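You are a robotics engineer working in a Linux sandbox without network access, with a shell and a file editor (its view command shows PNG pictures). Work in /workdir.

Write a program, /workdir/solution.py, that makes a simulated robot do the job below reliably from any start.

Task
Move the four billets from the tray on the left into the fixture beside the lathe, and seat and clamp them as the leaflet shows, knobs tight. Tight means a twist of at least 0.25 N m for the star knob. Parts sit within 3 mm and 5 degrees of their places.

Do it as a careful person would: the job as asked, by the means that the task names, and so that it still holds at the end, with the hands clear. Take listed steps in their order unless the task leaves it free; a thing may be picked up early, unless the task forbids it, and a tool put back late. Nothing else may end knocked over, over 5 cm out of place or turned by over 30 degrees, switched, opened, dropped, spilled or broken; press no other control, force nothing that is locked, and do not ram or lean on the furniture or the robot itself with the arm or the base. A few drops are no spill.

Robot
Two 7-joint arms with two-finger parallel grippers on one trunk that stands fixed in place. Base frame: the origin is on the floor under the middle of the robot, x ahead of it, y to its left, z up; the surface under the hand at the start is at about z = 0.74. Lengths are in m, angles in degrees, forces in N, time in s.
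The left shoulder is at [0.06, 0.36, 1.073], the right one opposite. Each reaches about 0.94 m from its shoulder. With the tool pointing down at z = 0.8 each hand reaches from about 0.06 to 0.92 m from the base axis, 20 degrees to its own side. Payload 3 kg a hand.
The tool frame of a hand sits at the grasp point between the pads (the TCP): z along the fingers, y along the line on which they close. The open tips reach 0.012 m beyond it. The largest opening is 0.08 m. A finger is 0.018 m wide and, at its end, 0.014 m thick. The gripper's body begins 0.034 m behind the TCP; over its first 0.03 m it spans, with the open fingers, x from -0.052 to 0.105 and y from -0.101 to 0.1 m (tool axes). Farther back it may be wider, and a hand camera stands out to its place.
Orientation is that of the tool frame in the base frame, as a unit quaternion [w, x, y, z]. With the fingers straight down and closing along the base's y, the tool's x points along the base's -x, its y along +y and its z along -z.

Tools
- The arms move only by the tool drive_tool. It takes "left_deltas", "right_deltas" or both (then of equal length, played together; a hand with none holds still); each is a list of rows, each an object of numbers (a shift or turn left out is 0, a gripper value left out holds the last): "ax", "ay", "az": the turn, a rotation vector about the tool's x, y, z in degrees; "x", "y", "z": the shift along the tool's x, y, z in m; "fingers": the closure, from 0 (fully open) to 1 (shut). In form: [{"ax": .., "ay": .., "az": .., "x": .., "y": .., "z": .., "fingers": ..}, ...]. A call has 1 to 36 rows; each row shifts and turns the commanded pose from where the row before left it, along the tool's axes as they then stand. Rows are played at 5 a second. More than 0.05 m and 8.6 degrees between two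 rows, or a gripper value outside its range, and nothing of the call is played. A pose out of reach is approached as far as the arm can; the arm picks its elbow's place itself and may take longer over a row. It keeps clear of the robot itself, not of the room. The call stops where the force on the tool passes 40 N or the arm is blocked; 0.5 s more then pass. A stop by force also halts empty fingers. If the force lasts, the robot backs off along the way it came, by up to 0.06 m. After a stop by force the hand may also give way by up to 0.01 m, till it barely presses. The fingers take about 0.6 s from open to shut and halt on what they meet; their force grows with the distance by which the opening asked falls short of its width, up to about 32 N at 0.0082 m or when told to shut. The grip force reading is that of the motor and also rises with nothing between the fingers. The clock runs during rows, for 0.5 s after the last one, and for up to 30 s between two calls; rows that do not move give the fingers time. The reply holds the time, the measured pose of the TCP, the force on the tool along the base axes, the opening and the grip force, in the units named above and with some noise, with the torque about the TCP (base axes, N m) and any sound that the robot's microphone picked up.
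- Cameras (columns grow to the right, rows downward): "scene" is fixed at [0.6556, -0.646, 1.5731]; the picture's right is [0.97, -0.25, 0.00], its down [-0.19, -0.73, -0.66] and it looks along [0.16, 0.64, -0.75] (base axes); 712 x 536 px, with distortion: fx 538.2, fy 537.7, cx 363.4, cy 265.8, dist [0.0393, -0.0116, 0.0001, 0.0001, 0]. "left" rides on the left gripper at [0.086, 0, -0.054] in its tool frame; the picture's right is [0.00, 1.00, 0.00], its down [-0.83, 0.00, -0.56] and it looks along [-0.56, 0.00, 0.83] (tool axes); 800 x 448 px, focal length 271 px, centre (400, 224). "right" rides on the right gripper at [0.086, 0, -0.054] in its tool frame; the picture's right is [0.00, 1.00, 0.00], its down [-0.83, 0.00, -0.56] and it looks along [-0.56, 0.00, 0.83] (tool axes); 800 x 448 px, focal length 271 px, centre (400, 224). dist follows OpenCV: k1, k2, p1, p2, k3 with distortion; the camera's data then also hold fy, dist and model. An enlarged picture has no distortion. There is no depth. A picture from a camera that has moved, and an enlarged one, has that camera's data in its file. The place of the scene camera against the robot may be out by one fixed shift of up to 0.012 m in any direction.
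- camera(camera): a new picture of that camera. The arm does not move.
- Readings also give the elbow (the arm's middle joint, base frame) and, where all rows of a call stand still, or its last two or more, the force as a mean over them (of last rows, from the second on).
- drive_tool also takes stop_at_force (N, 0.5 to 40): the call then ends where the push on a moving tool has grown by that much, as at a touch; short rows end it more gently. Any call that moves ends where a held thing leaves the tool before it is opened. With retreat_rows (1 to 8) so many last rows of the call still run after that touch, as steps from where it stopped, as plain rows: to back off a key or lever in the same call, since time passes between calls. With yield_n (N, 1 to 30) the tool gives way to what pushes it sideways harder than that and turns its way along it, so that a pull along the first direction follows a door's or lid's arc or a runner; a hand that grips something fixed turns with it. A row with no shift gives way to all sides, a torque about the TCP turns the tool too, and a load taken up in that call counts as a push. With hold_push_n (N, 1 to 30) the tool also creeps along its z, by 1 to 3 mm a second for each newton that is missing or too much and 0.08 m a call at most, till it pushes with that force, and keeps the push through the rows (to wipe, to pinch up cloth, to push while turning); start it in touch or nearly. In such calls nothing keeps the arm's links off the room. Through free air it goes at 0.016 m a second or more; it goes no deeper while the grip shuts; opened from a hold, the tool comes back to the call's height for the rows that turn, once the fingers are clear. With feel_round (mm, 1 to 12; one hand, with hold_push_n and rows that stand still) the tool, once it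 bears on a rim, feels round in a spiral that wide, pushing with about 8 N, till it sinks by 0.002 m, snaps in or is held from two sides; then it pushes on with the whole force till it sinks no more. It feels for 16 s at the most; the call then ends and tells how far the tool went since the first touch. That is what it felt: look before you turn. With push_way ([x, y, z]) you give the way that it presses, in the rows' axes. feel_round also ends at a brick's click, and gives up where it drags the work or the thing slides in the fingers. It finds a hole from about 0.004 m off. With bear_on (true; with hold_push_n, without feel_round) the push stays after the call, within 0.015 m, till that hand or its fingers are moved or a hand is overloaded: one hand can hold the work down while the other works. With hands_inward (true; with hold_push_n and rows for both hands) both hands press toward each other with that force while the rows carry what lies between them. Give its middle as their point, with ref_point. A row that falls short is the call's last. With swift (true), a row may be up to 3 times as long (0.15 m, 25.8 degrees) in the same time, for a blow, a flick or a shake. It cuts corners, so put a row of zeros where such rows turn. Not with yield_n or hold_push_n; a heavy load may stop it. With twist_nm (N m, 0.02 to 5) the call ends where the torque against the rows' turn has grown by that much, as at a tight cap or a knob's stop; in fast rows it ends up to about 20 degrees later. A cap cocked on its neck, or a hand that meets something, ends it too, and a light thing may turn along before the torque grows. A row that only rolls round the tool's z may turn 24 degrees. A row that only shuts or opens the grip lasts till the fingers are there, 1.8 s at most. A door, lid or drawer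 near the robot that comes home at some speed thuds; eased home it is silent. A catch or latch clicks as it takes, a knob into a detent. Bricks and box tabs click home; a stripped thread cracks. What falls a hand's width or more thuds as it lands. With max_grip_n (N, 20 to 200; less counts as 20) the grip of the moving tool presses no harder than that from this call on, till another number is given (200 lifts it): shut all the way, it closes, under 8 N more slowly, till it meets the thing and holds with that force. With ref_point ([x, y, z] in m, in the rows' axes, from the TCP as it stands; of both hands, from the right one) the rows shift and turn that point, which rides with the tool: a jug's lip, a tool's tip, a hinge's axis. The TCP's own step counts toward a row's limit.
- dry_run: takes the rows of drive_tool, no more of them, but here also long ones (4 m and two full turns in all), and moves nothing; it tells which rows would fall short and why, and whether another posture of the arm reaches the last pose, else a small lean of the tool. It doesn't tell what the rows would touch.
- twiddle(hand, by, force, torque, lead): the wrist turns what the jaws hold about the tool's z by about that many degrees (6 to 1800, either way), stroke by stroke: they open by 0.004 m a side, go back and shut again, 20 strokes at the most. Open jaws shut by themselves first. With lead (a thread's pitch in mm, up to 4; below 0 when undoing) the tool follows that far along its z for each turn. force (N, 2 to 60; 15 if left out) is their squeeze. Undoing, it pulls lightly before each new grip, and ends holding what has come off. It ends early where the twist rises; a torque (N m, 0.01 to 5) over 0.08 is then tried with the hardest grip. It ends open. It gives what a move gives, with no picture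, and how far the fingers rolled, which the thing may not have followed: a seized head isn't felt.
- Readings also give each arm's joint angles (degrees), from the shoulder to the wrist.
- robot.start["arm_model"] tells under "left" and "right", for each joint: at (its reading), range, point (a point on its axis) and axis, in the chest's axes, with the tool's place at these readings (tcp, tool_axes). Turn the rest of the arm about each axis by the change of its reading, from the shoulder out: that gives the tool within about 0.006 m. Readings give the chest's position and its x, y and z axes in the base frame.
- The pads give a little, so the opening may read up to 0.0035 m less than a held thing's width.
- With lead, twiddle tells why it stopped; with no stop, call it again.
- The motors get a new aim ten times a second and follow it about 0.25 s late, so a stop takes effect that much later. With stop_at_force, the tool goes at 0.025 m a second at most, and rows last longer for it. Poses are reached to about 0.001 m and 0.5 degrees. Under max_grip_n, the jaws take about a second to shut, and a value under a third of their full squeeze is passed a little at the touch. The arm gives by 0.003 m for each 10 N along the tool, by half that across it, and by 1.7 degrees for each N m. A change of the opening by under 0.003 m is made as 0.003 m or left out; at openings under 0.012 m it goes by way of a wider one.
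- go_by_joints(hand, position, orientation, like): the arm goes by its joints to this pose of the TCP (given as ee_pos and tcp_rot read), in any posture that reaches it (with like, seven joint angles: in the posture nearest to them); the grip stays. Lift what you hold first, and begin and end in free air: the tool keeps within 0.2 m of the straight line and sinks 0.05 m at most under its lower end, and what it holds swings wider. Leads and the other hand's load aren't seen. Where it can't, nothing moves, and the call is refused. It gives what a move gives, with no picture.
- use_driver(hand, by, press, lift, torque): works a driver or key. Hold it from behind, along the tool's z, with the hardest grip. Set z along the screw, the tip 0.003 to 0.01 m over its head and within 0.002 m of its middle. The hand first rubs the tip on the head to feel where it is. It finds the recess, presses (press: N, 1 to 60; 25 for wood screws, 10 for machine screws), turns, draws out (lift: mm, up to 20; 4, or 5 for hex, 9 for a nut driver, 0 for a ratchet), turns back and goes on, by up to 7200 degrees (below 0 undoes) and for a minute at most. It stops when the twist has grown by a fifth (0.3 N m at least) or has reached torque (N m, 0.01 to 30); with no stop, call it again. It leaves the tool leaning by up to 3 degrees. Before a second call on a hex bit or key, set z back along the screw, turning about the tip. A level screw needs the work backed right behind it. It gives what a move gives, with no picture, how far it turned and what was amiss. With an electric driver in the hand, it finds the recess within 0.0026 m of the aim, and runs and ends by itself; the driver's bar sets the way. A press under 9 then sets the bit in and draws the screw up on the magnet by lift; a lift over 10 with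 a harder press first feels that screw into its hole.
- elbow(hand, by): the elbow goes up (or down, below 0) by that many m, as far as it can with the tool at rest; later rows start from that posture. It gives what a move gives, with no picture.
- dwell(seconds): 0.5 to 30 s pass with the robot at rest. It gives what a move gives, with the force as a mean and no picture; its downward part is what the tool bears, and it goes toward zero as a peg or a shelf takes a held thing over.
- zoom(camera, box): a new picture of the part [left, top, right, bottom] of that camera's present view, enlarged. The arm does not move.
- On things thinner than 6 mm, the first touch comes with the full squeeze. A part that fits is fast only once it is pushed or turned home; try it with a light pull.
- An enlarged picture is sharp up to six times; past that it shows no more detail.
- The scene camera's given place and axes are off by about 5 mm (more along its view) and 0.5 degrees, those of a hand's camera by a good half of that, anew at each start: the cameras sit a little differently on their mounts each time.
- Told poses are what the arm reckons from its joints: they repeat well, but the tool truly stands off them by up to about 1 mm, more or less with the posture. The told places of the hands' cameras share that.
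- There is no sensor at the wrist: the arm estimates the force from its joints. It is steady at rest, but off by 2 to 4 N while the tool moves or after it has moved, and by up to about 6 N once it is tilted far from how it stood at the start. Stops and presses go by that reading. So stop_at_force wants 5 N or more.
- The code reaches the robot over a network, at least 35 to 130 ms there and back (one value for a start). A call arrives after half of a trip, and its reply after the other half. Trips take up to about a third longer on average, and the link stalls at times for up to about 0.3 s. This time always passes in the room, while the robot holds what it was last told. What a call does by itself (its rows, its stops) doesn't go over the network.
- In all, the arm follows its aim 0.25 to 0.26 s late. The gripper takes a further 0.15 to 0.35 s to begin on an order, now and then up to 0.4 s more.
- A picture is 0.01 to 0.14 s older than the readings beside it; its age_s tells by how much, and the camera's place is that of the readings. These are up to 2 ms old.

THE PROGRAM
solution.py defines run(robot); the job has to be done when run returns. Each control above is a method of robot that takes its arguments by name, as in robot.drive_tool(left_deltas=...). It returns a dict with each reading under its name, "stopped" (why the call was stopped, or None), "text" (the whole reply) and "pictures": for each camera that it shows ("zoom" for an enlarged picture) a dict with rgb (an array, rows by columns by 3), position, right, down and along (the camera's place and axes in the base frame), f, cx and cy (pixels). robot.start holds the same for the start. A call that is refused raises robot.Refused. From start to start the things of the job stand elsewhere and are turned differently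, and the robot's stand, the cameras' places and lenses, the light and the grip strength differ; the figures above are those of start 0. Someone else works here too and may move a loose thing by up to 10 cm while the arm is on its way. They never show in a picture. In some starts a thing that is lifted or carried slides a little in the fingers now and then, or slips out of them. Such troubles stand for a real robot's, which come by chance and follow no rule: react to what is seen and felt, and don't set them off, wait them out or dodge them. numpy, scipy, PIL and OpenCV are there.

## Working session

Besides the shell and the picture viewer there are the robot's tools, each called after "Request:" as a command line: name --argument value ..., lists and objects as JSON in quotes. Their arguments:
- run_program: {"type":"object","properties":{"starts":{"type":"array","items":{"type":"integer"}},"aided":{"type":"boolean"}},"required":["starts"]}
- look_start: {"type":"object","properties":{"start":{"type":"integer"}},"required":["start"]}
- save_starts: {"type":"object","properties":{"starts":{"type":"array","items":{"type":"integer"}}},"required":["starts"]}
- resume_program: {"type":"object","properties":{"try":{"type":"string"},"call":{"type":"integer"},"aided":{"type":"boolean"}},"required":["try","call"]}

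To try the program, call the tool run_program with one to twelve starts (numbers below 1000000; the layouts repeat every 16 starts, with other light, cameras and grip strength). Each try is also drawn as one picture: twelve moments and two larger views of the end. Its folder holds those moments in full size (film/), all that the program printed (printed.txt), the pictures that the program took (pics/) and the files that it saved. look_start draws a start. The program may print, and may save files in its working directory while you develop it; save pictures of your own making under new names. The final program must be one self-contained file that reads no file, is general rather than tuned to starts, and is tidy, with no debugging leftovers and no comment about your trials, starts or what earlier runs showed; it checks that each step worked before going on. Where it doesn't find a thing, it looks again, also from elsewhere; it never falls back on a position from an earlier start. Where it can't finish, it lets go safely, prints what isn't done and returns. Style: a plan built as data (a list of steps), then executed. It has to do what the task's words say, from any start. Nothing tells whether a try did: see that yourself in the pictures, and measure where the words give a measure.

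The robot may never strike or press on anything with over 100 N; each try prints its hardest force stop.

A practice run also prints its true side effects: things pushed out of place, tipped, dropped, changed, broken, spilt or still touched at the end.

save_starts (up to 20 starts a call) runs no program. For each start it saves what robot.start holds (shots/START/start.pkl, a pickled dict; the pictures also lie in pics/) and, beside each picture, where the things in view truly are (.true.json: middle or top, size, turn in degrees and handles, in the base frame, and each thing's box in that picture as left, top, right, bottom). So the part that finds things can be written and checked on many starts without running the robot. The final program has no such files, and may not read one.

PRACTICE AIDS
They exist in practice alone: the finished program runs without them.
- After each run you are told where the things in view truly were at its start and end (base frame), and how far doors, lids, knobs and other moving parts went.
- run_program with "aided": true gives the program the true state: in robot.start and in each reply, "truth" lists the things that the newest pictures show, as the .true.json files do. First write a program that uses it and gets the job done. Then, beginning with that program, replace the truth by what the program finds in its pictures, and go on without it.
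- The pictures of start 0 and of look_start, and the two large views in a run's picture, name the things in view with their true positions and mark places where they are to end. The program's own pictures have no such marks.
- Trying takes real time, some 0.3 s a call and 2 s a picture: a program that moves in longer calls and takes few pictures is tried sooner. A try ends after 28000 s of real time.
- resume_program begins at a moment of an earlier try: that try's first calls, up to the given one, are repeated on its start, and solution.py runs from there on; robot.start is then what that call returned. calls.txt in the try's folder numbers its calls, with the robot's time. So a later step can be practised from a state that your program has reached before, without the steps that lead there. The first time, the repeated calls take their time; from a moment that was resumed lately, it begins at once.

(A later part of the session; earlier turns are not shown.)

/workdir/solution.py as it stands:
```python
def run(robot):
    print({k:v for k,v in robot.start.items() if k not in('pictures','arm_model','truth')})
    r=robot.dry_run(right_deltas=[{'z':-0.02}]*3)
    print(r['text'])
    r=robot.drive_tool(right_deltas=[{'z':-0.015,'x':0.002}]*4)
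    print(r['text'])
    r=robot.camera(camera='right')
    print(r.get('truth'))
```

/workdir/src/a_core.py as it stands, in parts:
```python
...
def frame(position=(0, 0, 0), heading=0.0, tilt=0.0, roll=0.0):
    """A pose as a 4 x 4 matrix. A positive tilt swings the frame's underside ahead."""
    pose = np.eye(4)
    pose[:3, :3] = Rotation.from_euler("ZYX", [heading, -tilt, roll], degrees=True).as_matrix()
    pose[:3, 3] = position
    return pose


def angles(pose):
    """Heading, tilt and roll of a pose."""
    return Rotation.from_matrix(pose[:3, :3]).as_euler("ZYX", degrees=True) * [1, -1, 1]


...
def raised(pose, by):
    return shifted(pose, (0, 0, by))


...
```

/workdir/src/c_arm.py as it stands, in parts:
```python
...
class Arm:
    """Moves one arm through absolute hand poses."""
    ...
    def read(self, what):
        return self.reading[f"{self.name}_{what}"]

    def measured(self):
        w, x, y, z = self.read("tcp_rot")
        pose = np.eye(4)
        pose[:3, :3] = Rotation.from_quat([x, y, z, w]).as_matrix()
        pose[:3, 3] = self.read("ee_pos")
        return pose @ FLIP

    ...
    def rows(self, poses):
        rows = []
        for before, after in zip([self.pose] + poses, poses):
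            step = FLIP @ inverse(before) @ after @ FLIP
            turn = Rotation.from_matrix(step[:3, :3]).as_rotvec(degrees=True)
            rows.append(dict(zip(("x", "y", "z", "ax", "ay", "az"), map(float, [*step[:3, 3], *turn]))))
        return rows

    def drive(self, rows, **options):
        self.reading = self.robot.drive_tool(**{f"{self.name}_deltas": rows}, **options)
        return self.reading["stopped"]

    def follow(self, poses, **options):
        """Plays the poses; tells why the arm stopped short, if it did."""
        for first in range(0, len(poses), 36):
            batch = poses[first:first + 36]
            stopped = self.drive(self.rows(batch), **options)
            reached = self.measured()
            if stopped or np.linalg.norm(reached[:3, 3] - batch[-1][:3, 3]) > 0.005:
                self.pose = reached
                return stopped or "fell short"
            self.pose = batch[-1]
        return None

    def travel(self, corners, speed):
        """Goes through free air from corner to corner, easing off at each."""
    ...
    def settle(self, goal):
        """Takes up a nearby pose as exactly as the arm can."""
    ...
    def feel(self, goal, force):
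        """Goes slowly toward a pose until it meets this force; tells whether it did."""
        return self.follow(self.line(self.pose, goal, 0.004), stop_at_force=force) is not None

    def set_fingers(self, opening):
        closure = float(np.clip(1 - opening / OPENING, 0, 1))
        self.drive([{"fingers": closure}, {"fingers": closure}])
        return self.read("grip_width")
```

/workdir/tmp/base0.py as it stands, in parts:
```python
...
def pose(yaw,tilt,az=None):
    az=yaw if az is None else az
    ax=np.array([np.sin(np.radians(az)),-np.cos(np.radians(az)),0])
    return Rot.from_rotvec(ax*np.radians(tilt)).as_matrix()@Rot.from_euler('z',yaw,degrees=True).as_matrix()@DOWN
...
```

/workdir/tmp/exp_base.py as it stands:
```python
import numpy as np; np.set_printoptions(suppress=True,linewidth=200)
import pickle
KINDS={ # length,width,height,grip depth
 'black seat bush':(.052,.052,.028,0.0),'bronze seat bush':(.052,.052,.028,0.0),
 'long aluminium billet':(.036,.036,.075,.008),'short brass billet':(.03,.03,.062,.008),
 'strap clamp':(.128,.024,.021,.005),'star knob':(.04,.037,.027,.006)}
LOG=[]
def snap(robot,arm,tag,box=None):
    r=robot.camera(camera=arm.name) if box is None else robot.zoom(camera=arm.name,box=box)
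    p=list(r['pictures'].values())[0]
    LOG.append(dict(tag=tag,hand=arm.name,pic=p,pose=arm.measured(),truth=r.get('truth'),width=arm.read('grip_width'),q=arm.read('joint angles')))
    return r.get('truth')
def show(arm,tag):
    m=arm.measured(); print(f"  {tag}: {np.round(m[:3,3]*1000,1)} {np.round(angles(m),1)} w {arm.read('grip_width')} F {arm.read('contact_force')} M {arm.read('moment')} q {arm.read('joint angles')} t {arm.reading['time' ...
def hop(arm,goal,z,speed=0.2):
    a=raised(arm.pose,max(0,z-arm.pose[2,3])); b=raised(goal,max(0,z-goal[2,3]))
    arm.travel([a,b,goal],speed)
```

```bash
cd /workdir
python - <<'EOF'
s=open('src/c_arm.py').read()
s=s.replace('''            stopped = self.drive(self.rows(batch), **options)
            reached = self.measured()
            if stopped or np.linalg.norm(reached[:3, 3] - batch[-1][:3, 3]) > 0.005:
                self.pose = reached
                return stopped or "fell short"
            self.pose = batch[-1]
''','''            stopped = self.drive(self.rows(batch), **options)
            self.pose = self.measured() if stopped else batch[-1]
            if stopped:
                return stopped
''')
open('src/c_arm.py','w').write(s)
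EOF
cat > tmp/exp7.py <<'EOF'
def tr(t,name):
    return [(x['centre'],x['foot_top_z'],x['tilt'],x['yaw']) for x in t if x['name']==name]
def run(robot):
    print('arm_model' in robot.start)
    robot.start['arm_model']=pickle.load(open('/workdir/shots/0/start.pkl','rb'))['arm_model'] if 'arm_model' not in robot.start else robot.start['arm_model']
    R=Arm(robot,'right')
    try:
        R.travel([frame((.77,-.02,.93),0,0)],0.1)
        # strap 2
        g=frame((.836,-.367,.765),13,0)
        R.set_fingers(.04); hop(R,raised(g,.05),.92); snap(robot,R,'pre strap'); R.feel(g,10); show(R,'down'); R.set_fingers(0); show(R,'grip')
        h=frame((.78,-.1,.86),0,0)
        hop(R,h,.89,.12); R.settle(h); t=snap(robot,R,'held strap clamp',[100,124,700,448]); print(tr(t,'strap clamp'))
        for z in (.845,.835,.83,.826,.823,.820):
            R.feel(frame((.78,-.1,z),0,0),20); show(R,str(z)); print('    ',tr(R.reading['truth'],'strap clamp')[-1])
        R.set_fingers(.032); show(R,'open')
        R.travel([raised(R.pose,.06)],.08); t=snap(robot,R,'after strap'); print(tr(t,'strap clamp'))
        # knob 1
        g=frame((.63,-.232,.761),3,0)
        R.set_fingers(.056); hop(R,raised(g,.05),.91); snap(robot,R,'pre knob'); R.feel(g,10); show(R,'down'); R.set_fingers(0); show(R,'grip')
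        h=frame((.78,-.1,.8405+.021+.006),0,0)
        hop(R,h,.89,.12); R.settle(h); t=snap(robot,R,'held knob',[200,224,600,448]); print(tr(t,'star knob'))
        for z in (.862,.858,.854,.850,.846):
            s=R.feel(frame((.78,-.1,z),0,0),8); show(R,str(z)); print('    ',tr(R.reading['truth'],'star knob'))
            if s: break
    finally:
        pickle.dump(LOG,open('log.pkl','wb'))
EOF
cat src/a_core.py src/c_arm.py tmp/exp_base.py tmp/exp7.py > solution.py
```

```text
(no output)
```

Request:
resume_program --try "013_start16" --call 147 --aided true

```text
start 16: the program ran to its end; ended at 335 s after 28 calls; force stops 0; side effects: fx knob0 is still touched; picture: runs/015_start16/film.png
truly, at the start (base frame, m): black seat bush middle [0.667, 0.09, 0.754], turned -76.0 degrees; long aluminium billet middle [0.754, 0.39, 0.781], turned -77.0 degrees; black seat bush middle [0.815, 0.157, 0.754], turned -118.0 degrees; long aluminium billet middle [0.858, 0.326, 0.781], turned -77.0 degrees; strap clamp middle [0.82, -0.298, 0.759], turned -77.0 degrees; bronze seat bush middle [0.721, 0.197, 0.754], turned -86.0 degrees; short brass billet middle [0.774, 0.306, 0.775], turned -77.0 degrees; bronze seat bush middle [0.917, 0.168, 0.754], turned -96.0 degrees; short brass billet middle [0.838, 0.41, 0.775], turned -77.0 degrees; strap clamp middle [0.836, -0.367, 0.759], turned -77.0 degrees; star knob middle [0.63, -0.232, 0.753], turned -57.0 degrees; star knob middle [0.765, -0.219, 0.753], turned -89.0 degrees; blue billet tray middle [0.806, 0.358, 0.75], turned -77.0 degrees; strap rest middle [0.828, -0.333, 0.748], turned -77.0 degrees
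truly, at the end (base frame, m): black seat bush middle [0.733, 0.0, 0.766], turned -56.0 degrees; long aluminium billet middle [0.733, 0.0, 0.789], turned -77.0 degrees; black seat bush middle [0.828, 0.0, 0.766], turned -108.0 degrees; long aluminium billet middle [0.828, 0.0, 0.789], turned -77.0 degrees; strap clamp middle [0.78, -0.001, 0.83], turned -90.0 degrees; bronze seat bush middle [0.828, -0.1, 0.766], turned -122.0 degrees; short brass billet middle [0.828, -0.1, 0.782], turned -112.0 degrees; bronze seat bush middle [0.732, -0.1, 0.766], turned -101.0 degrees; short brass billet middle [0.732, -0.1, 0.782], turned -97.0 degrees; strap clamp middle [0.781, -0.1, 0.817], turned -90.0 degrees; star knob middle [0.78, -0.1, 0.848], turned -60.0 degrees; star knob middle [0.765, -0.219, 0.753], turned -89.0 degrees; strap rest middle [0.828, -0.333, 0.748], turned -77.0 degrees; billet fixture leaflet middle [1.126, 0.07, 0.873], turned -83.0 degrees
35: [ 779.8 -100.4  834.7] [-0.1  0.1 -0.1] w 0.024 F [-1.6, -0.3, -1.5] M [-0.08, -0.08, -0.06] q [17.5, 56.4, 3.7, 66.3, -3.8, 57.3, 21.7] t 309.5 
     ([0.781, -0.101, 0.83], [0.819, 0.841], 0, -90.0)
  0.83: [ 779.8 -100.4  829.5] [-0.1  0.1 -0.1] w 0.024 F [-2.5, 1.1, -1.0] M [-0.21, -0.28, 0.09] q [17.5, 56.9, 3.7, 66.1, -3.9, 56.9, 21.7] t 310.5 
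     ([0.781, -0.101, 0.824], [0.813, 0.835], 0, -90.0)
  0.826: [779.5 -99.7 825.5] [-0.1  0.  -0.1] w 0.024 F [-2.5, -0.2, -1.8] M [-0.1, -0.17, 0.0] q [17.5, 57.5, 3.7, 65.8, -3.9, 56.9, 21.7] t 311.5 
     ([0.781, -0.1, 0.82], [0.809, 0.831], 0, -90.0)
  0.823: [779.7 -99.9 822.8] [-0.1  0.1 -0.1] w 0.024 F [-2.0, 0.0, -2.1] M [-0.03, -0.21, 0.07] q [17.5, 57.7, 3.7, 65.8, -3.9, 56.5, 21.7] t 312.2 
     ([0.781, -0.1, 0.817], [0.806, 0.828], 0, -90.0)
  0.82: [779.7 -99.8 822.4] [0.  0.1 0. ] w 0.024 F [-2.8, -0.1, 1.2] M [0.02, -0.29, 0.07] q [17.5, 57.8, 3.7, 65.7, -3.8, 56.5, 21.6] t 313.0 
     ([0.781, -0.1, 0.817], [0.807, 0.828], 0, -90.0)
  open: [779.6 -99.9 822.5] [-0.1  0.2 -0.1] w 0.0319 F [-2.3, -0.1, -1.1] M [0.0, -0.35, 0.02] q [17.5, 57.7, 3.7, 65.9, -3.9, 56.4, 21.7] t 315.2 
[([0.78, -0.001, 0.83], [0.82, 0.841], 0, -90.0), ([0.781, -0.1, 0.817], [0.807, 0.828], 0, -90.0)]
  down: [ 630.  -232.1  761.8] [ 3.1 -0.2 -0.1] w 0.0559 F [-1.2, -1.3, 1.8] M [0.06, -0.15, 0.3] q [9.9, 36.5, 2.5, 117.5, -3.6, 26.2, 12.1] t 325.1 
  grip: [ 630.5 -232.2  760.8] [3.1 0.1 0.2] w 0.0387 F [-0.3, -2.1, 0.3] M [0.09, -0.08, 0.19] q [9.6, 36.7, 2.7, 117.6, -3.4, 25.7, 11.7] t 327.0 
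[([0.781, -0.1, 0.86], [0.847, 0.874], 0, -60.0), ([0.765, -0.219, 0.753], [0.74, 0.767], 0, -89.0)]
  0.862: [779.6 -99.7 862.3] [-0.1 -0.   0.1] w 0.0387 F [-1.2, -0.5, 0.1] M [0.15, -0.07, 0.01] q [17.4, 54.1, 3.8, 66.3, -3.4, 59.7, 21.4] t 333.1 
     [([0.781, -0.1, 0.855], [0.841, 0.869], 0, -60.0), ([0.765, -0.219, 0.753], [0.74, 0.767], 0, -89.0)]
  0.858: [779.7 -99.7 858.6] [-0.1 -0.   0.1] w 0.0387 F [-0.6, -0.2, 0.5] M [0.1, -0.02, 0.13] q [17.4, 54.4, 3.8, 66.3, -3.4, 59.4, 21.4] t 334.0 
     [([0.781, -0.1, 0.851], [0.838, 0.865], 0, -60.0), ([0.765, -0.219, 0.753], [0.74, 0.767], 0, -89.0)]
  0.854: [ 779.2 -100.   856. ] [-0.1 -0.   0.1] w 0.0387 F [-0.5, -0.4, 0.6] M [0.11, -0.01, 0.07] q [17.4, 54.5, 3.7, 66.5, -3.4, 59.1, 21.4] t 335.1 stopped in row 2 (right hand): the force on the tool changed
     [([0.78, -0.1, 0.848], [0.835, 0.862], 0, -60.0), ([0.765, -0.219, 0.753], [0.74, 0.767], 0, -89.0)]
```

```bash
cd /workdir && cat > tmp/exp8.py <<'EOF'
def tr(t,name):
    return [(x['centre'],x['foot_top_z'],x['tilt'],x['yaw']) for x in t if x['name']==name]
def run(robot):
    R=Arm(robot,'right')
    for k in range(6):
        r=robot.twiddle(hand='right',by=720,force=20,torque=0.4,lead=1.25); R.reading=r
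        print({k:v for k,v in r.items() if not k.startswith('left') and k not in('text','truth','pictures','chest position','chest axes')})
        print('   ',tr(r['truth'],'star knob'))
        if r['stopped']: break
    print(r['text'][-600:])
    t=snap(robot,R,'x',[200,224,600,448]); print(tr(t,'star knob'))
EOF
cat src/a_core.py src/c_arm.py tmp/exp_base.py tmp/exp8.py > solution.py; tail -3 runs/015_start16/calls.txt
```

```text
173 333.1 s drive_tool
174 334.0 s drive_tool
175 335.1 s drive_tool
```

Request:
resume_program --try "015_start16" --call 175 --aided true

```text
start 16: the program ran to its end; ended at 510 s after 5 calls; force stops 0; side effects: none; picture: runs/016_start16/film.png
truly, at the start (base frame, m): black seat bush middle [0.667, 0.09, 0.754], turned -76.0 degrees; long aluminium billet middle [0.754, 0.39, 0.781], turned -77.0 degrees; black seat bush middle [0.815, 0.157, 0.754], turned -118.0 degrees; long aluminium billet middle [0.858, 0.326, 0.781], turned -77.0 degrees; strap clamp middle [0.82, -0.298, 0.759], turned -77.0 degrees; bronze seat bush middle [0.721, 0.197, 0.754], turned -86.0 degrees; short brass billet middle [0.774, 0.306, 0.775], turned -77.0 degrees; bronze seat bush middle [0.917, 0.168, 0.754], turned -96.0 degrees; short brass billet middle [0.838, 0.41, 0.775], turned -77.0 degrees; strap clamp middle [0.836, -0.367, 0.759], turned -77.0 degrees; star knob middle [0.63, -0.232, 0.753], turned -57.0 degrees; star knob middle [0.765, -0.219, 0.753], turned -89.0 degrees; blue billet tray middle [0.806, 0.358, 0.75], turned -77.0 degrees; strap rest middle [0.828, -0.333, 0.748], turned -77.0 degrees
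truly, at the end (base frame, m): black seat bush middle [0.733, 0.0, 0.766], turned -56.0 degrees; long aluminium billet middle [0.733, 0.0, 0.789], turned -77.0 degrees; black seat bush middle [0.828, 0.0, 0.766], turned -108.0 degrees; long aluminium billet middle [0.828, 0.0, 0.789], turned -77.0 degrees; strap clamp middle [0.78, -0.001, 0.83], turned -90.0 degrees; bronze seat bush middle [0.828, -0.1, 0.766], turned -122.0 degrees; short brass billet middle [0.828, -0.1, 0.782], turned -112.0 degrees; bronze seat bush middle [0.732, -0.1, 0.766], turned -101.0 degrees; short brass billet middle [0.732, -0.1, 0.782], turned -97.0 degrees; strap clamp middle [0.781, -0.1, 0.817], turned -90.0 degrees; star knob middle [0.78, -0.1, 0.841], turned -85.0 degrees; star knob middle [0.765, -0.219, 0.753], turned -89.0 degrees; strap rest middle [0.828, -0.333, 0.748], turned -77.0 degrees; billet fixture leaflet middle [1.126, 0.07, 0.873], turned -83.0 degrees
s': 6}
    [([0.78, -0.1, 0.846], [0.832, 0.859], 0, -61.0), ([0.765, -0.219, 0.753], [0.74, 0.767], 0, -89.0)]
{'stopped': None, 'time': 441.1, 'right_ee_pos': [0.7803, -0.0999, 0.8519], 'right_tcp_rot': [-0.003, 0.006, 1.0, 0.003], 'right_contact_force': [-1.2, -1.3, -1.6], 'right_mean force': [-1.38, -1.48, -1.68], 'right_moment': [0.01, 0.04, 0.22], 'right_grip_width': 0.0587, 'right_grasp_force': 0.1, 'right_joint angles': [18.6, 55.2, 1.8, 65.8, -1.1, 59.3, 20.9], 'right_elbow': [0.3499, -0.26, 1.186], 'fingers rolled': 720.0, 'strokes': 6}
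    [([0.78, -0.1, 0.843], [0.83, 0.857], 0, -61.0), ([0.765, -0.219, 0.753], [0.74, 0.767], 0, -89.0)]
{'stopped': None, 'time': 495.2, 'right_ee_pos': [0.7803, -0.1001, 0.8493], 'right_tcp_rot': [-0.004, 0.015, 1.0, 0.004], 'right_contact_force': [0.0, -0.8, -1.2], 'right_mean force': [0.06, -0.8, -1.04], 'right_moment': [0.03, 0.03, 0.07], 'right_grip_width': 0.0587, 'right_grasp_force': 0.1, 'right_joint angles': [18.7, 55.5, 1.5, 65.5, -0.7, 59.3, 21.6], 'right_elbow': [0.3501, -0.259, 1.1841], 'fingers rolled': 720.0, 'strokes': 6}
    [([0.78, -0.1, 0.841], [0.827, 0.854], 0, -62.0), ([0.765, -0.219, 0.753], [0.74, 0.767], 0, -89.0)]
{'stopped': 'the twist at the wrist rose to the torque asked for', 'time': 510.2, 'right_ee_pos': [0.7804, -0.0998, 0.8492], 'right_tcp_rot': [-0.004, -0.162, 0.987, 0.0], 'right_contact_force': [-2.1, -0.3, 0.1], 'right_mean force': [-2.08, -0.07, 0.03], 'right_moment': [-0.12, -0.09, 0.02], 'right_grip_width': 0.0587, 'right_grasp_force': 0.1, 'right_joint angles': [16.8, 55.9, 4.7, 65.0, -4.3, 59.8, 2.9], 'right_elbow': [0.3529, -0.2639, 1.182], 'fingers rolled': 31.0, 'strokes': 2}
    [([0.78, -0.1, 0.841], [0.827, 0.854], 0, -85.0), ([0.765, -0.219, 0.753], [0.74, 0.767], 0, -89.0)]
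143.0, -4.4, 56.3, -7.1]
left_elbow: [0.0328, 0.377, 1.3978]
right_ee_pos: [0.7804, -0.0998, 0.8492]
right_tcp_rot: [-0.004, -0.162, 0.987, 0.0]
right_contact_force: [-2.1, -0.3, 0.1]
right_mean force: [-2.08, -0.07, 0.03]
right_moment: [-0.12, -0.09, 0.02]
right_grip_width: 0.0587
right_grasp_force: 0.1
right_joint angles: [16.8, 55.9, 4.7, 65.0, -4.3, 59.8, 2.9]
right_elbow: [0.3529, -0.2639, 1.182]
chest position: [-0.0001, 0.0, 1.0729]
chest axes: [[1.0, 0.0, 0.0], [0.0, 1.0, 0.0], [0.0, 0.0, 1.0]]
fingers rolled: 31.0
strokes: 2
stopped: the twist at the wrist rose to the torque asked for
[([0.78, -0.1, 0.841], [0.827, 0.854], 0, -85.0), ([0.765, -0.219, 0.753], [0.74, 0.767], 0, -89.0)]
```

```bash
cd /workdir && cut -c1-900 runs/016_start16/printed.txt
```

```text
{'stopped': None, 'time': 387.8, 'right_ee_pos': [0.7797, -0.0999, 0.8546], 'right_tcp_rot': [-0.005, 0.006, 1.0, 0.0], 'right_contact_force': [-1.9, -1.1, -1.3], 'right_mean force': [-2.03, -0.95, -1.3], 'right_moment': [0.12, -0.37, 0.11], 'right_grip_width': 0.0595, 'right_grasp_force': 0.0, 'right_joint angles': [18.5, 55.1, 2.1, 65.4, -1.7, 60.0, 21.3], 'right_elbow': [0.3499, -0.26, 1.186], 'fingers rolled': 720.0, 'strokes': 6}
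    [([0.78, -0.1, 0.846], [0.832, 0.859], 0, -61.0), ([0.765, -0.219, 0.753], [0.74, 0.767], 0, -89.0)]
{'stopped': None, 'time': 441.1, 'right_ee_pos': [0.7803, -0.0999, 0.8519], 'right_tcp_rot': [-0.003, 0.006, 1.0, 0.003], 'right_contact_force': [-1.2, -1.3, -1.6], 'right_mean force': [-1.38, -1.48, -1.68], 'right_moment': [0.01, 0.04, 0.22], 'right_grip_width': 0.0587, 'right_grasp_force': 0.1, 'right_joint angles': [18.6, 55.2, 1.8, 65.8, -1.1, 59.3, 20.9], 'right_elbow': [0.3499, -0.26, 1.186], 'fingers rolled': 720.0, 'strokes': 6}
    [([0.78, -0.1, 0.843], [0.83, 0.857], 0, -61.0), ([0.765, -0.219, 0.753], [0.74, 0.767], 0, -89.0)]
{'stopped': None, 'time': 495.2, 'right_ee_pos': [0.7803, -0.1001, 0.8493], 'right_tcp_rot': [-0.004, 0.015, 1.0, 0.004], 'right_contact_force': [0.0, -0.8, -1.2], 'right_mean force': [0.06, -0.8, -1.04], 'right_moment': [0.03, 0.03, 0.07], 'right_grip_width': 0.0587, 'right_grasp_force': 0.1, 'right_joint angles': [18.7, 55.5, 1.5, 65.5, -0.7, 59.3, 21.6], 'right_elbow': [0.3501, -0.259, 1.1841], 'fingers rolled': 720.0, 'strokes': 6}
    [([0.78, -0.1, 0.841], [0.827, 0.854], 0, -62.0), ([0.765, -0.219, 0.753], [0.74, 0.767], 0, -89.0)]
{'stopped': 'the twist at the wrist rose to the torque asked for', 'time': 510.2, 'right_ee_pos': [0.7804, -0.0998, 0.8492], 'right_tcp_rot': [-0.004, -0.162, 0.987, 0.0], 'right_contact_force': [-2.1, -0.3, 0.1], 'right_mean force': [-2.08, -0.07, 0.03], 'right_moment': [-0.12, -0.09, 0.02], 'right_grip_width': 0.0587, 'right_grasp_force': 0.1, 'right_joint angles': [16.8, 55.9, 4.7, 65.0, -4.3, 59.8, 2.9], 'right_elbow': [0.3529, -0.2639, 1.182], 'fingers rolled': 31.0, 'strokes': 2}
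    [([0.78, -0.1, 0.841], [0.827, 0.854], 0, -85.0), ([0.765, -0.219, 0.753], [0.74, 0.767], 0, -89.0)]
143.0, -4.4, 56.3, -7.1]
left_elbow: [0.0328, 0.377, 1.3978]
right_ee_pos: [0.7804, -0.0998, 0.8492]
right_tcp_rot: [-0.004, -0.162, 0.987, 0.0]
right_contact_force: [-2.1, -0.3, 0.1]
right_mean force: [-2.08, -0.07, 0.03]
right_moment: [-0.12, -0.09, 0.02]
right_grip_width: 0.0587
right_grasp_force: 0.1
right_joint angles: [16.8, 55.9, 4.7, 65.0, -4.3, 59.8, 2.9]
right_elbow: [0.3529, -0.2639, 1.182]
chest position: [-0.0001, 0.0, 1.0729]
chest axes: [[1.0, 0.0, 0.0], [0.0, 1.0, 0.0], [0.0, 0.0, 1.0]]
fingers rolled: 31.0
strokes: 2
stopped: the twist at the wrist rose to the torque asked for
[([0.78, -0.1, 0.841], [0.827, 0.854], 0, -85.0), ([0.765, -0.219, 0.753], [0.74, 0.767], 0, -89.0)]
```

```bash
cd /workdir
cat > tmp/exp9.py <<'EOF'
def tr(t,name):
    return [(x['centre'],x['foot_top_z'],x['tilt'],x['yaw']) for x in t if x['name']==name][0]
def run(robot):
    R=Arm(robot,'right')
    def sh(tag):
        print(tag,np.round(angles(R.measured())[0],1),np.round(angles(R.pose)[0],1),R.read('grip_width'),R.read('grasp_force'),R.read('moment'),tr(R.reading['truth'],'star knob')[3],R.reading['stopped'],R.reading.get('sound'))
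    R.travel([frame(R.pose[:3,3],-25)],0.05)
    R.drive([{}]*3); sh('free')
    R.set_fingers(0); sh('grip')
    for k in range(16):
        R.follow([R.pose@frame((0,0,0),-2)]+[R.pose@frame((0,0,0),-2)]*2); sh(k)
    R.set_fingers(0.05); sh('open')
    R.drive([{}]*3); sh('free')
    print(R.reading['text'][-400:])
EOF
cat src/a_core.py src/c_arm.py tmp/exp_base.py tmp/exp9.py > solution.py; tail -3 runs/016_start16/calls.txt
```

```text
178 495.2 s twiddle
179 510.2 s twiddle
180 510.3 s zoom
```

Request:
resume_program --try "016_start16" --call 180 --aided true

```text
start 16: the program ran to its end; ended at 536 s after 21 calls; force stops 0; side effects: none; picture: runs/017_start16/film.png
truly, at the start (base frame, m): black seat bush middle [0.667, 0.09, 0.754], turned -76.0 degrees; long aluminium billet middle [0.754, 0.39, 0.781], turned -77.0 degrees; black seat bush middle [0.815, 0.157, 0.754], turned -118.0 degrees; long aluminium billet middle [0.858, 0.326, 0.781], turned -77.0 degrees; strap clamp middle [0.82, -0.298, 0.759], turned -77.0 degrees; bronze seat bush middle [0.721, 0.197, 0.754], turned -86.0 degrees; short brass billet middle [0.774, 0.306, 0.775], turned -77.0 degrees; bronze seat bush middle [0.917, 0.168, 0.754], turned -96.0 degrees; short brass billet middle [0.838, 0.41, 0.775], turned -77.0 degrees; strap clamp middle [0.836, -0.367, 0.759], turned -77.0 degrees; star knob middle [0.63, -0.232, 0.753], turned -57.0 degrees; star knob middle [0.765, -0.219, 0.753], turned -89.0 degrees; blue billet tray middle [0.806, 0.358, 0.75], turned -77.0 degrees; strap rest middle [0.828, -0.333, 0.748], turned -77.0 degrees
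truly, at the end (base frame, m): black seat bush middle [0.733, 0.0, 0.766], turned -56.0 degrees; long aluminium billet middle [0.733, 0.0, 0.789], turned -77.0 degrees; black seat bush middle [0.828, 0.0, 0.766], turned -108.0 degrees; long aluminium billet middle [0.828, 0.0, 0.789], turned -77.0 degrees; strap clamp middle [0.78, -0.001, 0.83], turned -90.0 degrees; bronze seat bush middle [0.828, -0.1, 0.766], turned -122.0 degrees; short brass billet middle [0.828, -0.1, 0.782], turned -112.0 degrees; bronze seat bush middle [0.732, -0.1, 0.766], turned -101.0 degrees; short brass billet middle [0.732, -0.1, 0.782], turned -97.0 degrees; strap clamp middle [0.781, -0.1, 0.817], turned -90.0 degrees; star knob middle [0.78, -0.1, 0.841], turned -89.0 degrees; star knob middle [0.765, -0.219, 0.753], turned -89.0 degrees; strap rest middle [0.828, -0.333, 0.748], turned -77.0 degrees; billet fixture leaflet middle [1.126, 0.07, 0.873], turned -83.0 degrees
free -25.0 -25.0 0.0587 0.1 [0.24, -0.17, 0.17] -85.0 None None
grip -25.0 -25.0 0.0385 22.7 [-0.07, 0.02, 0.26] -85.0 None None
0 -26.6 -27.0 0.0385 23.1 [0.09, -0.01, 0.37] -85.0 None None
1 -28.5 -29.0 0.0385 22.8 [0.41, -0.27, 0.22] -85.0 None None
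2 -30.4 -31.0 0.0384 23.1 [0.49, -0.14, 0.28] -85.0 None None
3 -32.6 -33.0 0.0382 23.3 [0.31, -0.36, 0.2] -85.0 None None
4 -34.6 -35.0 0.0379 23.5 [0.2, -0.17, 0.1] -85.0 None None
5 -36.8 -37.0 0.0378 23.0 [-0.07, 0.11, 0.01] -86.0 None None
6 -39.0 -39.0 0.0375 23.2 [0.06, 0.23, 0.04] -86.0 None None
7 -40.5 -41.0 0.0375 22.9 [0.25, -0.19, 0.34] -86.0 None None
8 -42.2 -43.0 0.0375 23.1 [0.29, -0.17, 0.47] -87.0 None None
9 -44.2 -45.0 0.0375 23.0 [-0.11, 0.64, 0.54] -88.0 None None
10 -46.2 -47.0 0.0376 23.0 [0.17, -0.1, 0.59] -88.0 None None
11 -48.2 -49.0 0.0379 22.8 [-0.27, 0.51, 0.37] -89.0 None None
12 -50.3 -51.0 0.0381 23.4 [0.12, -0.24, 0.27] -89.0 None None
13 -52.3 -53.0 0.0382 23.0 [-0.01, -0.3, 0.3] -89.0 None None
14 -54.4 -55.0 0.0384 22.6 [-0.19, 0.19, 0.3] -89.0 None None
15 -56.3 -57.0 0.0385 23.4 [0.41, -0.42, 0.34] -89.0 None None
open -56.9 -57.0 0.0505 0.1 [0.09, 0.09, 0.04] -89.0 None None
free -56.9 -57.0 0.0505 0.1 [0.09, 0.09, 0.05] -89.0 None None
 -1.1, -1.4]
right_mean force: [0.21, -1.04, -1.15]
right_moment: [0.09, 0.09, 0.05]
right_grip_width: 0.0505
right_grasp_force: 0.1
right_joint angles: [24.9, 55.7, -7.9, 65.7, 7.9, 59.2, 73.2]
right_elbow: [0.3432, -0.2411, 1.1839]
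right joints allow a turn about the tool's z of: [50.0, -300.0]
chest position: [-0.0001, 0.0, 1.0729]
chest axes: [[1.0, 0.0, 0.0], [0.0, 1.0, 0.0], [0.0, 0.0, 1.0]]
```

```bash
cd /workdir && cut -c1-300 runs/017_start16/printed.txt | head -24
```

```text
free -25.0 -25.0 0.0587 0.1 [0.24, -0.17, 0.17] -85.0 None None
grip -25.0 -25.0 0.0385 22.7 [-0.07, 0.02, 0.26] -85.0 None None
0 -26.6 -27.0 0.0385 23.1 [0.09, -0.01, 0.37] -85.0 None None
1 -28.5 -29.0 0.0385 22.8 [0.41, -0.27, 0.22] -85.0 None None
2 -30.4 -31.0 0.0384 23.1 [0.49, -0.14, 0.28] -85.0 None None
3 -32.6 -33.0 0.0382 23.3 [0.31, -0.36, 0.2] -85.0 None None
4 -34.6 -35.0 0.0379 23.5 [0.2, -0.17, 0.1] -85.0 None None
5 -36.8 -37.0 0.0378 23.0 [-0.07, 0.11, 0.01] -86.0 None None
6 -39.0 -39.0 0.0375 23.2 [0.06, 0.23, 0.04] -86.0 None None
7 -40.5 -41.0 0.0375 22.9 [0.25, -0.19, 0.34] -86.0 None None
8 -42.2 -43.0 0.0375 23.1 [0.29, -0.17, 0.47] -87.0 None None
9 -44.2 -45.0 0.0375 23.0 [-0.11, 0.64, 0.54] -88.0 None None
10 -46.2 -47.0 0.0376 23.0 [0.17, -0.1, 0.59] -88.0 None None
11 -48.2 -49.0 0.0379 22.8 [-0.27, 0.51, 0.37] -89.0 None None
12 -50.3 -51.0 0.0381 23.4 [0.12, -0.24, 0.27] -89.0 None None
13 -52.3 -53.0 0.0382 23.0 [-0.01, -0.3, 0.3] -89.0 None None
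14 -54.4 -55.0 0.0384 22.6 [-0.19, 0.19, 0.3] -89.0 None None
15 -56.3 -57.0 0.0385 23.4 [0.41, -0.42, 0.34] -89.0 None None
open -56.9 -57.0 0.0505 0.1 [0.09, 0.09, 0.04] -89.0 None None
free -56.9 -57.0 0.0505 0.1 [0.09, 0.09, 0.05] -89.0 None None
 -1.1, -1.4]
right_mean force: [0.21, -1.04, -1.15]
right_moment: [0.09, 0.09, 0.05]
right_grip_width: 0.0505
```

```bash
cd /workdir && cat > tmp/exp9.py <<'EOF'
def tr(t,name):
    return [(x['centre'],x['foot_top_z'],x['tilt'],x['yaw']) for x in t if x['name']==name][0]
def run(robot):
    R=Arm(robot,'right')
    def sh(tag):
        print(tag,np.round(angles(R.measured())[0],1),np.round(angles(R.pose)[0],1),R.read('grip_width'),R.read('grasp_force'),R.read('moment'),tr(R.reading['truth'],'star knob')[3],R.reading['stopped'],R.reading.get('fingers rolled'),R.reading['time'])
    R.travel([frame(R.pose[:3,3],20)],0.05)
    R.drive([{}]*3); sh('free')
    R.drive([{'fingers':1}]*2,max_grip_n=200); sh('grip')
    for k in range(12):
        R.follow([R.pose@frame((0,0,0),-3)]*3); sh(k)
    R.set_fingers(0.05); sh('open')
    R.reading=robot.twiddle(hand='right',by=120,force=60,torque=1.0,lead=1.25); R.pose=R.measured(); sh('tw')
    R.reading=robot.twiddle(hand='right',by=120,force=60,torque=0.45,lead=1.25); R.pose=R.measured(); sh('tw')
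EOF
cat src/a_core.py src/c_arm.py tmp/exp_base.py tmp/exp9.py > solution.py; grep -h grip runs/015_start16/printed.txt | head -3
```

```text
  grip: [ 835.  -367.1  764.4] [13.  -0.2  0. ] w 0.024 F [-0.8, -0.8, 1.4] M [0.14, -0.2, 0.02] q [-2.7, 67.5, 3.8, 56.5, -4.3, 56.4, -11.8] t 300.2 
  grip: [ 630.5 -232.2  760.8] [3.1 0.1 0.2] w 0.0387 F [-0.3, -2.1, 0.3] M [0.09, -0.08, 0.19] q [9.6, 36.7, 2.7, 117.6, -3.4, 25.7, 11.7] t 327.0 
```

Request:
resume_program --try "016_start16" --call 180 --aided true

```text
start 16: the program ran to its end; ended at 568 s after 18 calls; force stops 0; side effects: none; picture: runs/018_start16/film.png
truly, at the start (base frame, m): black seat bush middle [0.667, 0.09, 0.754], turned -76.0 degrees; long aluminium billet middle [0.754, 0.39, 0.781], turned -77.0 degrees; black seat bush middle [0.815, 0.157, 0.754], turned -118.0 degrees; long aluminium billet middle [0.858, 0.326, 0.781], turned -77.0 degrees; strap clamp middle [0.82, -0.298, 0.759], turned -77.0 degrees; bronze seat bush middle [0.721, 0.197, 0.754], turned -86.0 degrees; short brass billet middle [0.774, 0.306, 0.775], turned -77.0 degrees; bronze seat bush middle [0.917, 0.168, 0.754], turned -96.0 degrees; short brass billet middle [0.838, 0.41, 0.775], turned -77.0 degrees; strap clamp middle [0.836, -0.367, 0.759], turned -77.0 degrees; star knob middle [0.63, -0.232, 0.753], turned -57.0 degrees; star knob middle [0.765, -0.219, 0.753], turned -89.0 degrees; blue billet tray middle [0.806, 0.358, 0.75], turned -77.0 degrees; strap rest middle [0.828, -0.333, 0.748], turned -77.0 degrees
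truly, at the end (base frame, m): black seat bush middle [0.733, 0.0, 0.766], turned -56.0 degrees; long aluminium billet middle [0.733, 0.0, 0.789], turned -77.0 degrees; black seat bush middle [0.828, 0.0, 0.766], turned -108.0 degrees; long aluminium billet middle [0.828, 0.0, 0.789], turned -77.0 degrees; strap clamp middle [0.78, -0.001, 0.83], turned -90.0 degrees; bronze seat bush middle [0.828, -0.1, 0.766], turned -122.0 degrees; short brass billet middle [0.828, -0.1, 0.782], turned -112.0 degrees; bronze seat bush middle [0.732, -0.1, 0.766], turned -101.0 degrees; short brass billet middle [0.732, -0.1, 0.782], turned -97.0 degrees; strap clamp middle [0.781, -0.1, 0.817], turned -90.0 degrees; star knob middle [0.78, -0.1, 0.841], turned -97.0 degrees; star knob middle [0.765, -0.219, 0.753], turned -89.0 degrees; strap rest middle [0.828, -0.333, 0.748], turned -77.0 degrees; billet fixture leaflet middle [1.126, 0.07, 0.873], turned -83.0 degrees
free 19.7 20.0 0.0587 0.0 [-0.07, 0.06, 0.04] -85.0 None None 512.4
grip 19.7 20.0 0.0374 23.0 [-0.2, 0.21, 0.08] -85.0 None None 513.8
0 17.7 17.0 0.0374 23.5 [-0.03, -0.01, 0.59] -87.0 None None 514.9
1 14.9 14.0 0.0374 22.5 [0.01, 0.21, 0.56] -89.0 None None 516.1
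2 11.9 11.0 0.0375 22.9 [-0.13, 0.08, 0.66] -92.0 None None 517.2
3 8.7 8.0 0.0379 22.9 [0.01, 0.06, 0.67] -92.0 None None 518.4
4 5.8 5.0 0.0382 23.3 [-0.12, -0.25, 0.54] -92.0 None None 519.5
5 2.5 2.0 0.0384 23.0 [-0.42, 0.05, 0.37] -92.0 None None 520.7
6 -0.3 -1.0 0.0385 22.8 [-0.09, 0.0, 0.46] -93.0 None None 521.8
7 -3.6 -4.0 0.0385 23.5 [-0.23, 0.12, 0.52] -93.0 None None 523.0
8 -6.5 -7.0 0.0385 23.1 [-0.08, -0.03, 0.26] -93.0 None None 524.1
9 -10.0 -10.0 0.0382 23.2 [0.1, 0.0, 0.24] -93.0 None None 525.3
10 -12.9 -13.0 0.0379 22.6 [0.02, 0.04, 0.43] -93.0 None None 526.5
11 -15.7 -16.0 0.0376 23.1 [-0.17, -0.03, 0.32] -93.0 None None 527.6
open -16.2 -16.0 0.0496 0.1 [0.01, -0.09, 0.18] -93.0 None None 529.0
tw -75.9 -75.9 0.0571 0.0 [-0.22, -0.43, -0.1] -97.0 None 120.0 546.0
tw -23.9 -23.9 0.0576 0.1 [0.16, -0.07, -0.11] -97.0 the twist at the wrist rose to the torque asked for 1.0 567.5
```

```bash
cd /workdir
ls shots/0 shots/0/pics; python - <<'EOF'
import pickle,cv2,numpy as np
ims=[]
for s in (1,3,6,9,12,14):
    st=pickle.load(open(f'shots/{s}/start.pkl','rb'))
    ims.append(st['pictures']['left' if s%2 else 'right']['rgb'])
m=np.vstack([np.hstack(ims[i:i+2]) for i in (0,2,4)])
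cv2.imwrite('tmp/a.png',m[:,:,::-1])
EOF
```

```text
shots/0:
pics
start.pkl

shots/0/pics:
000_left.json
000_left.png
000_left.true.json
000_right.json
000_right.png
000_right.true.json
000_scene.json
000_scene.png
000_scene.true.json
```

View /workdir/tmp/a.png

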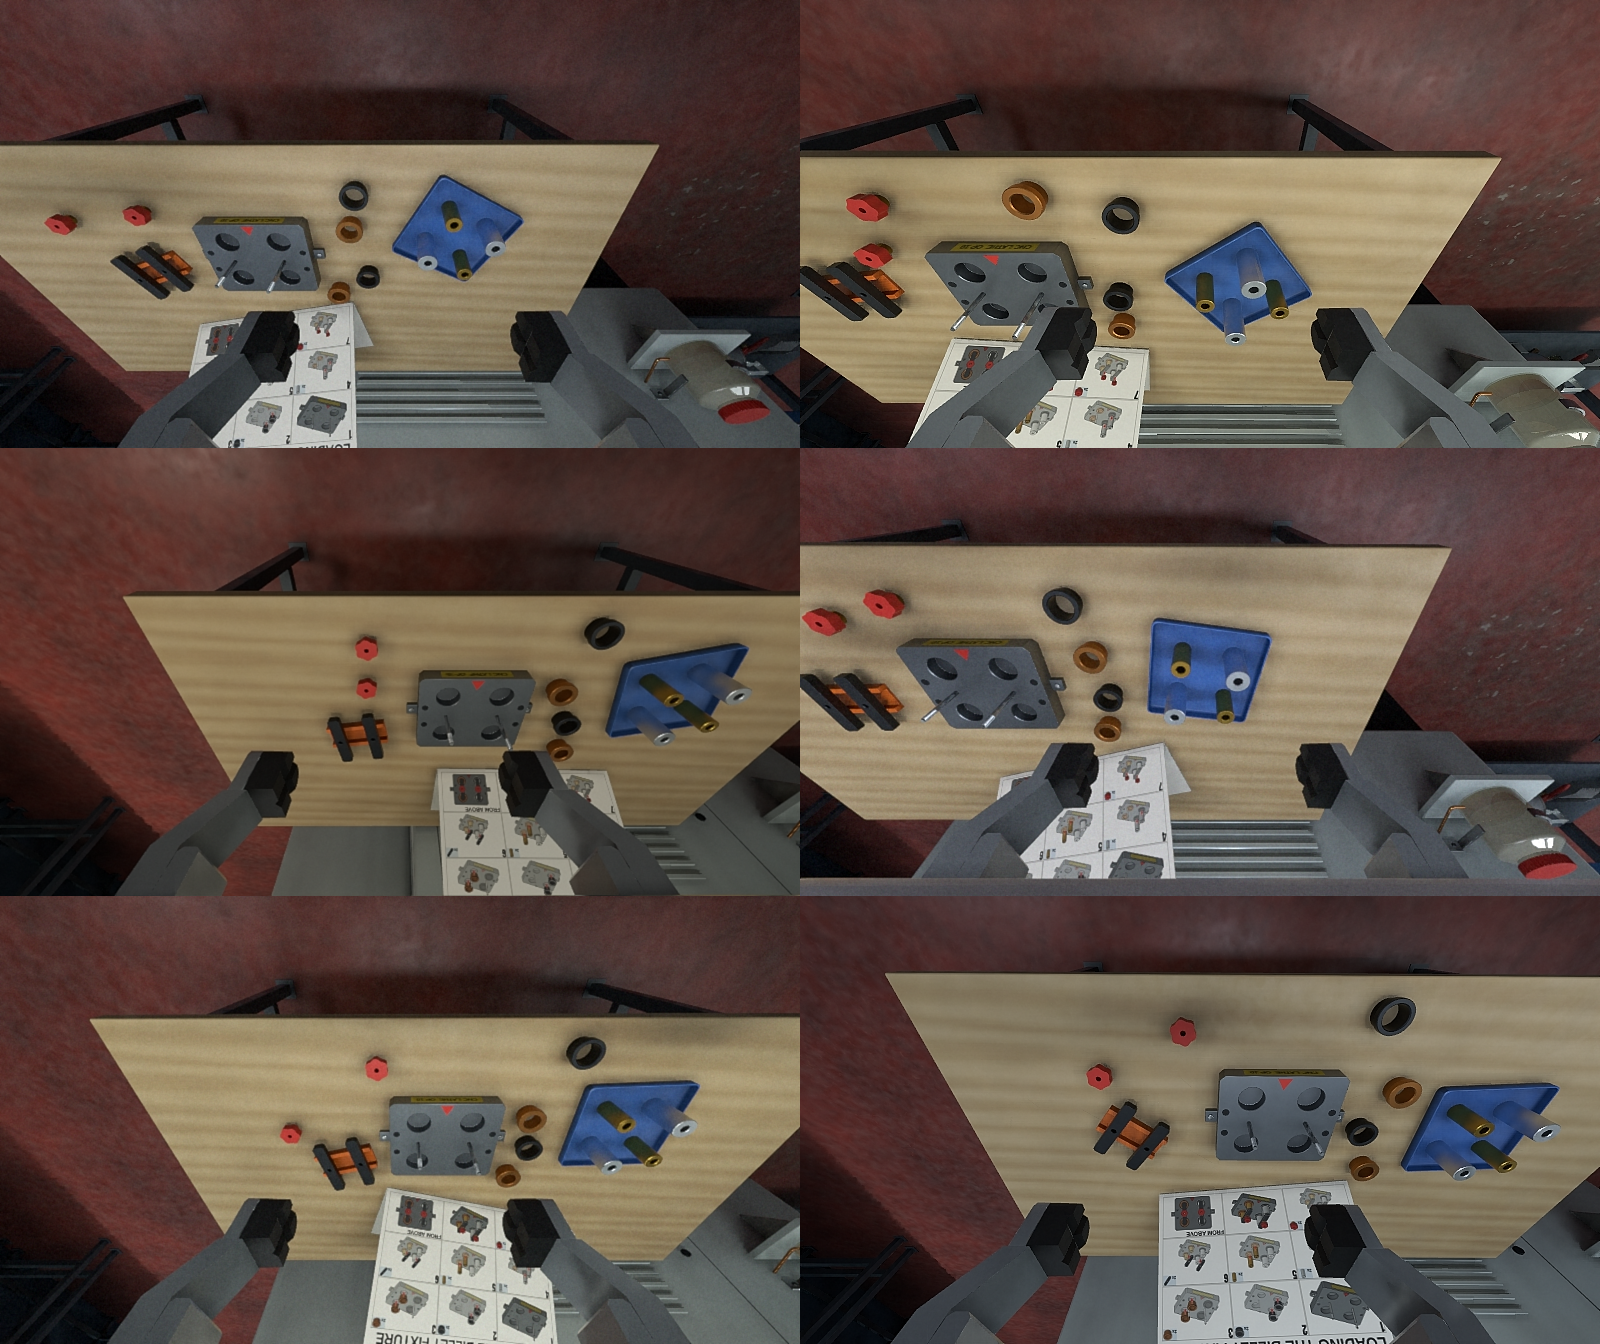

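```bash
cd /workdir && python - <<'EOF'
import pickle,cv2,numpy as np
L=pickle.load(open('runs/013_start16/log.pkl','rb'))+pickle.load(open('runs/015_start16/log.pkl','rb'))
for i,l in enumerate(L): print(i,l['tag'],l['hand'],l['pic']['rgb'].shape,round(l['pic']['f']),end=' | ')
ids=[2,3,4,18,39,41,42,43]
ims=[cv2.resize(L[i]['pic']['rgb'],(800,448)) for i in ids]
m=np.vstack([np.hstack(ims[i:i+2]) for i in (0,2,4,6)])
cv2.imwrite('tmp/a.png',m[:,:,::-1])
EOF
```

```text
0 survey right (448, 800, 3) 271 | 1 survey left (448, 800, 3) 271 | 2 pre black seat bush left (448, 800, 3) 271 | 3 held black seat bush left (448, 800, 3) 542 | 4 after black seat bush left (448, 800, 3) 271 | 5 pre black seat bush left (448, 800, 3) 271 | 6 held black seat bush left (448, 800, 3) 542 | 7 after black seat bush left (448, 800, 3) 271 | 8 pre bronze seat bush left (448, 800, 3) 271 | 9 held bronze seat bush left (448, 800, 3) 542 | 10 after bronze seat bush left (448, 800, 3) 271 | 11 pre bronze seat bush right (448, 800, 3) 271 | 12 held bronze seat bush right (448, 800, 3) 542 | 13 after bronze seat bush right (448, 800, 3) 271 | 14 pre bronze seat bush right (448, 800, 3) 271 | 15 held bronze seat bush right (448, 800, 3) 542 | 16 after bronze seat bush right (448, 800, 3) 271 | 17 pre long aluminium billet left (448, 800, 3) 271 | 18 held long aluminium billet left (448, 800, 3) 542 | 19 after long aluminium billet left (448, 800, 3) 271 | 20 pre long aluminium billet left (448, 800, 3) 271 | 21 held long aluminium billet left (448, 800, 3) 542 | 22 after long aluminium billet left (448, 800, 3) 271 | 23 pre short brass billet left (448, 800, 3) 271 | 24 held short brass billet left (448, 800, 3) 542 | 25 after short brass billet left (448, 800, 3) 271 | 26 pre short brass billet left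 (448, 800, 3) 271 | 27 held short brass billet left (448, 800, 3) 542 | 28 after short brass billet left (448, 800, 3) 271 | 29 pre short brass billet right (448, 800, 3) 271 | 30 held short brass billet right (448, 800, 3) 542 | 31 after short brass billet right (448, 800, 3) 271 | 32 pre strap clamp right (448, 800, 3) 271 | 33 held strap clamp right (448, 800, 3) 542 | 34 pre strap right (448, 800, 3) 271 | 35 held strap clamp right (448, 800, 3) 361 | 36 after strap right (448, 800, 3) 271 | 37 pre knob right (448, 800, 3) 271 | 38 held knob right (448, 800, 3) 542 | Traceback (most recent call last):
  File "<stdin>", line 5, in <module>
IndexError: list index out of range
```

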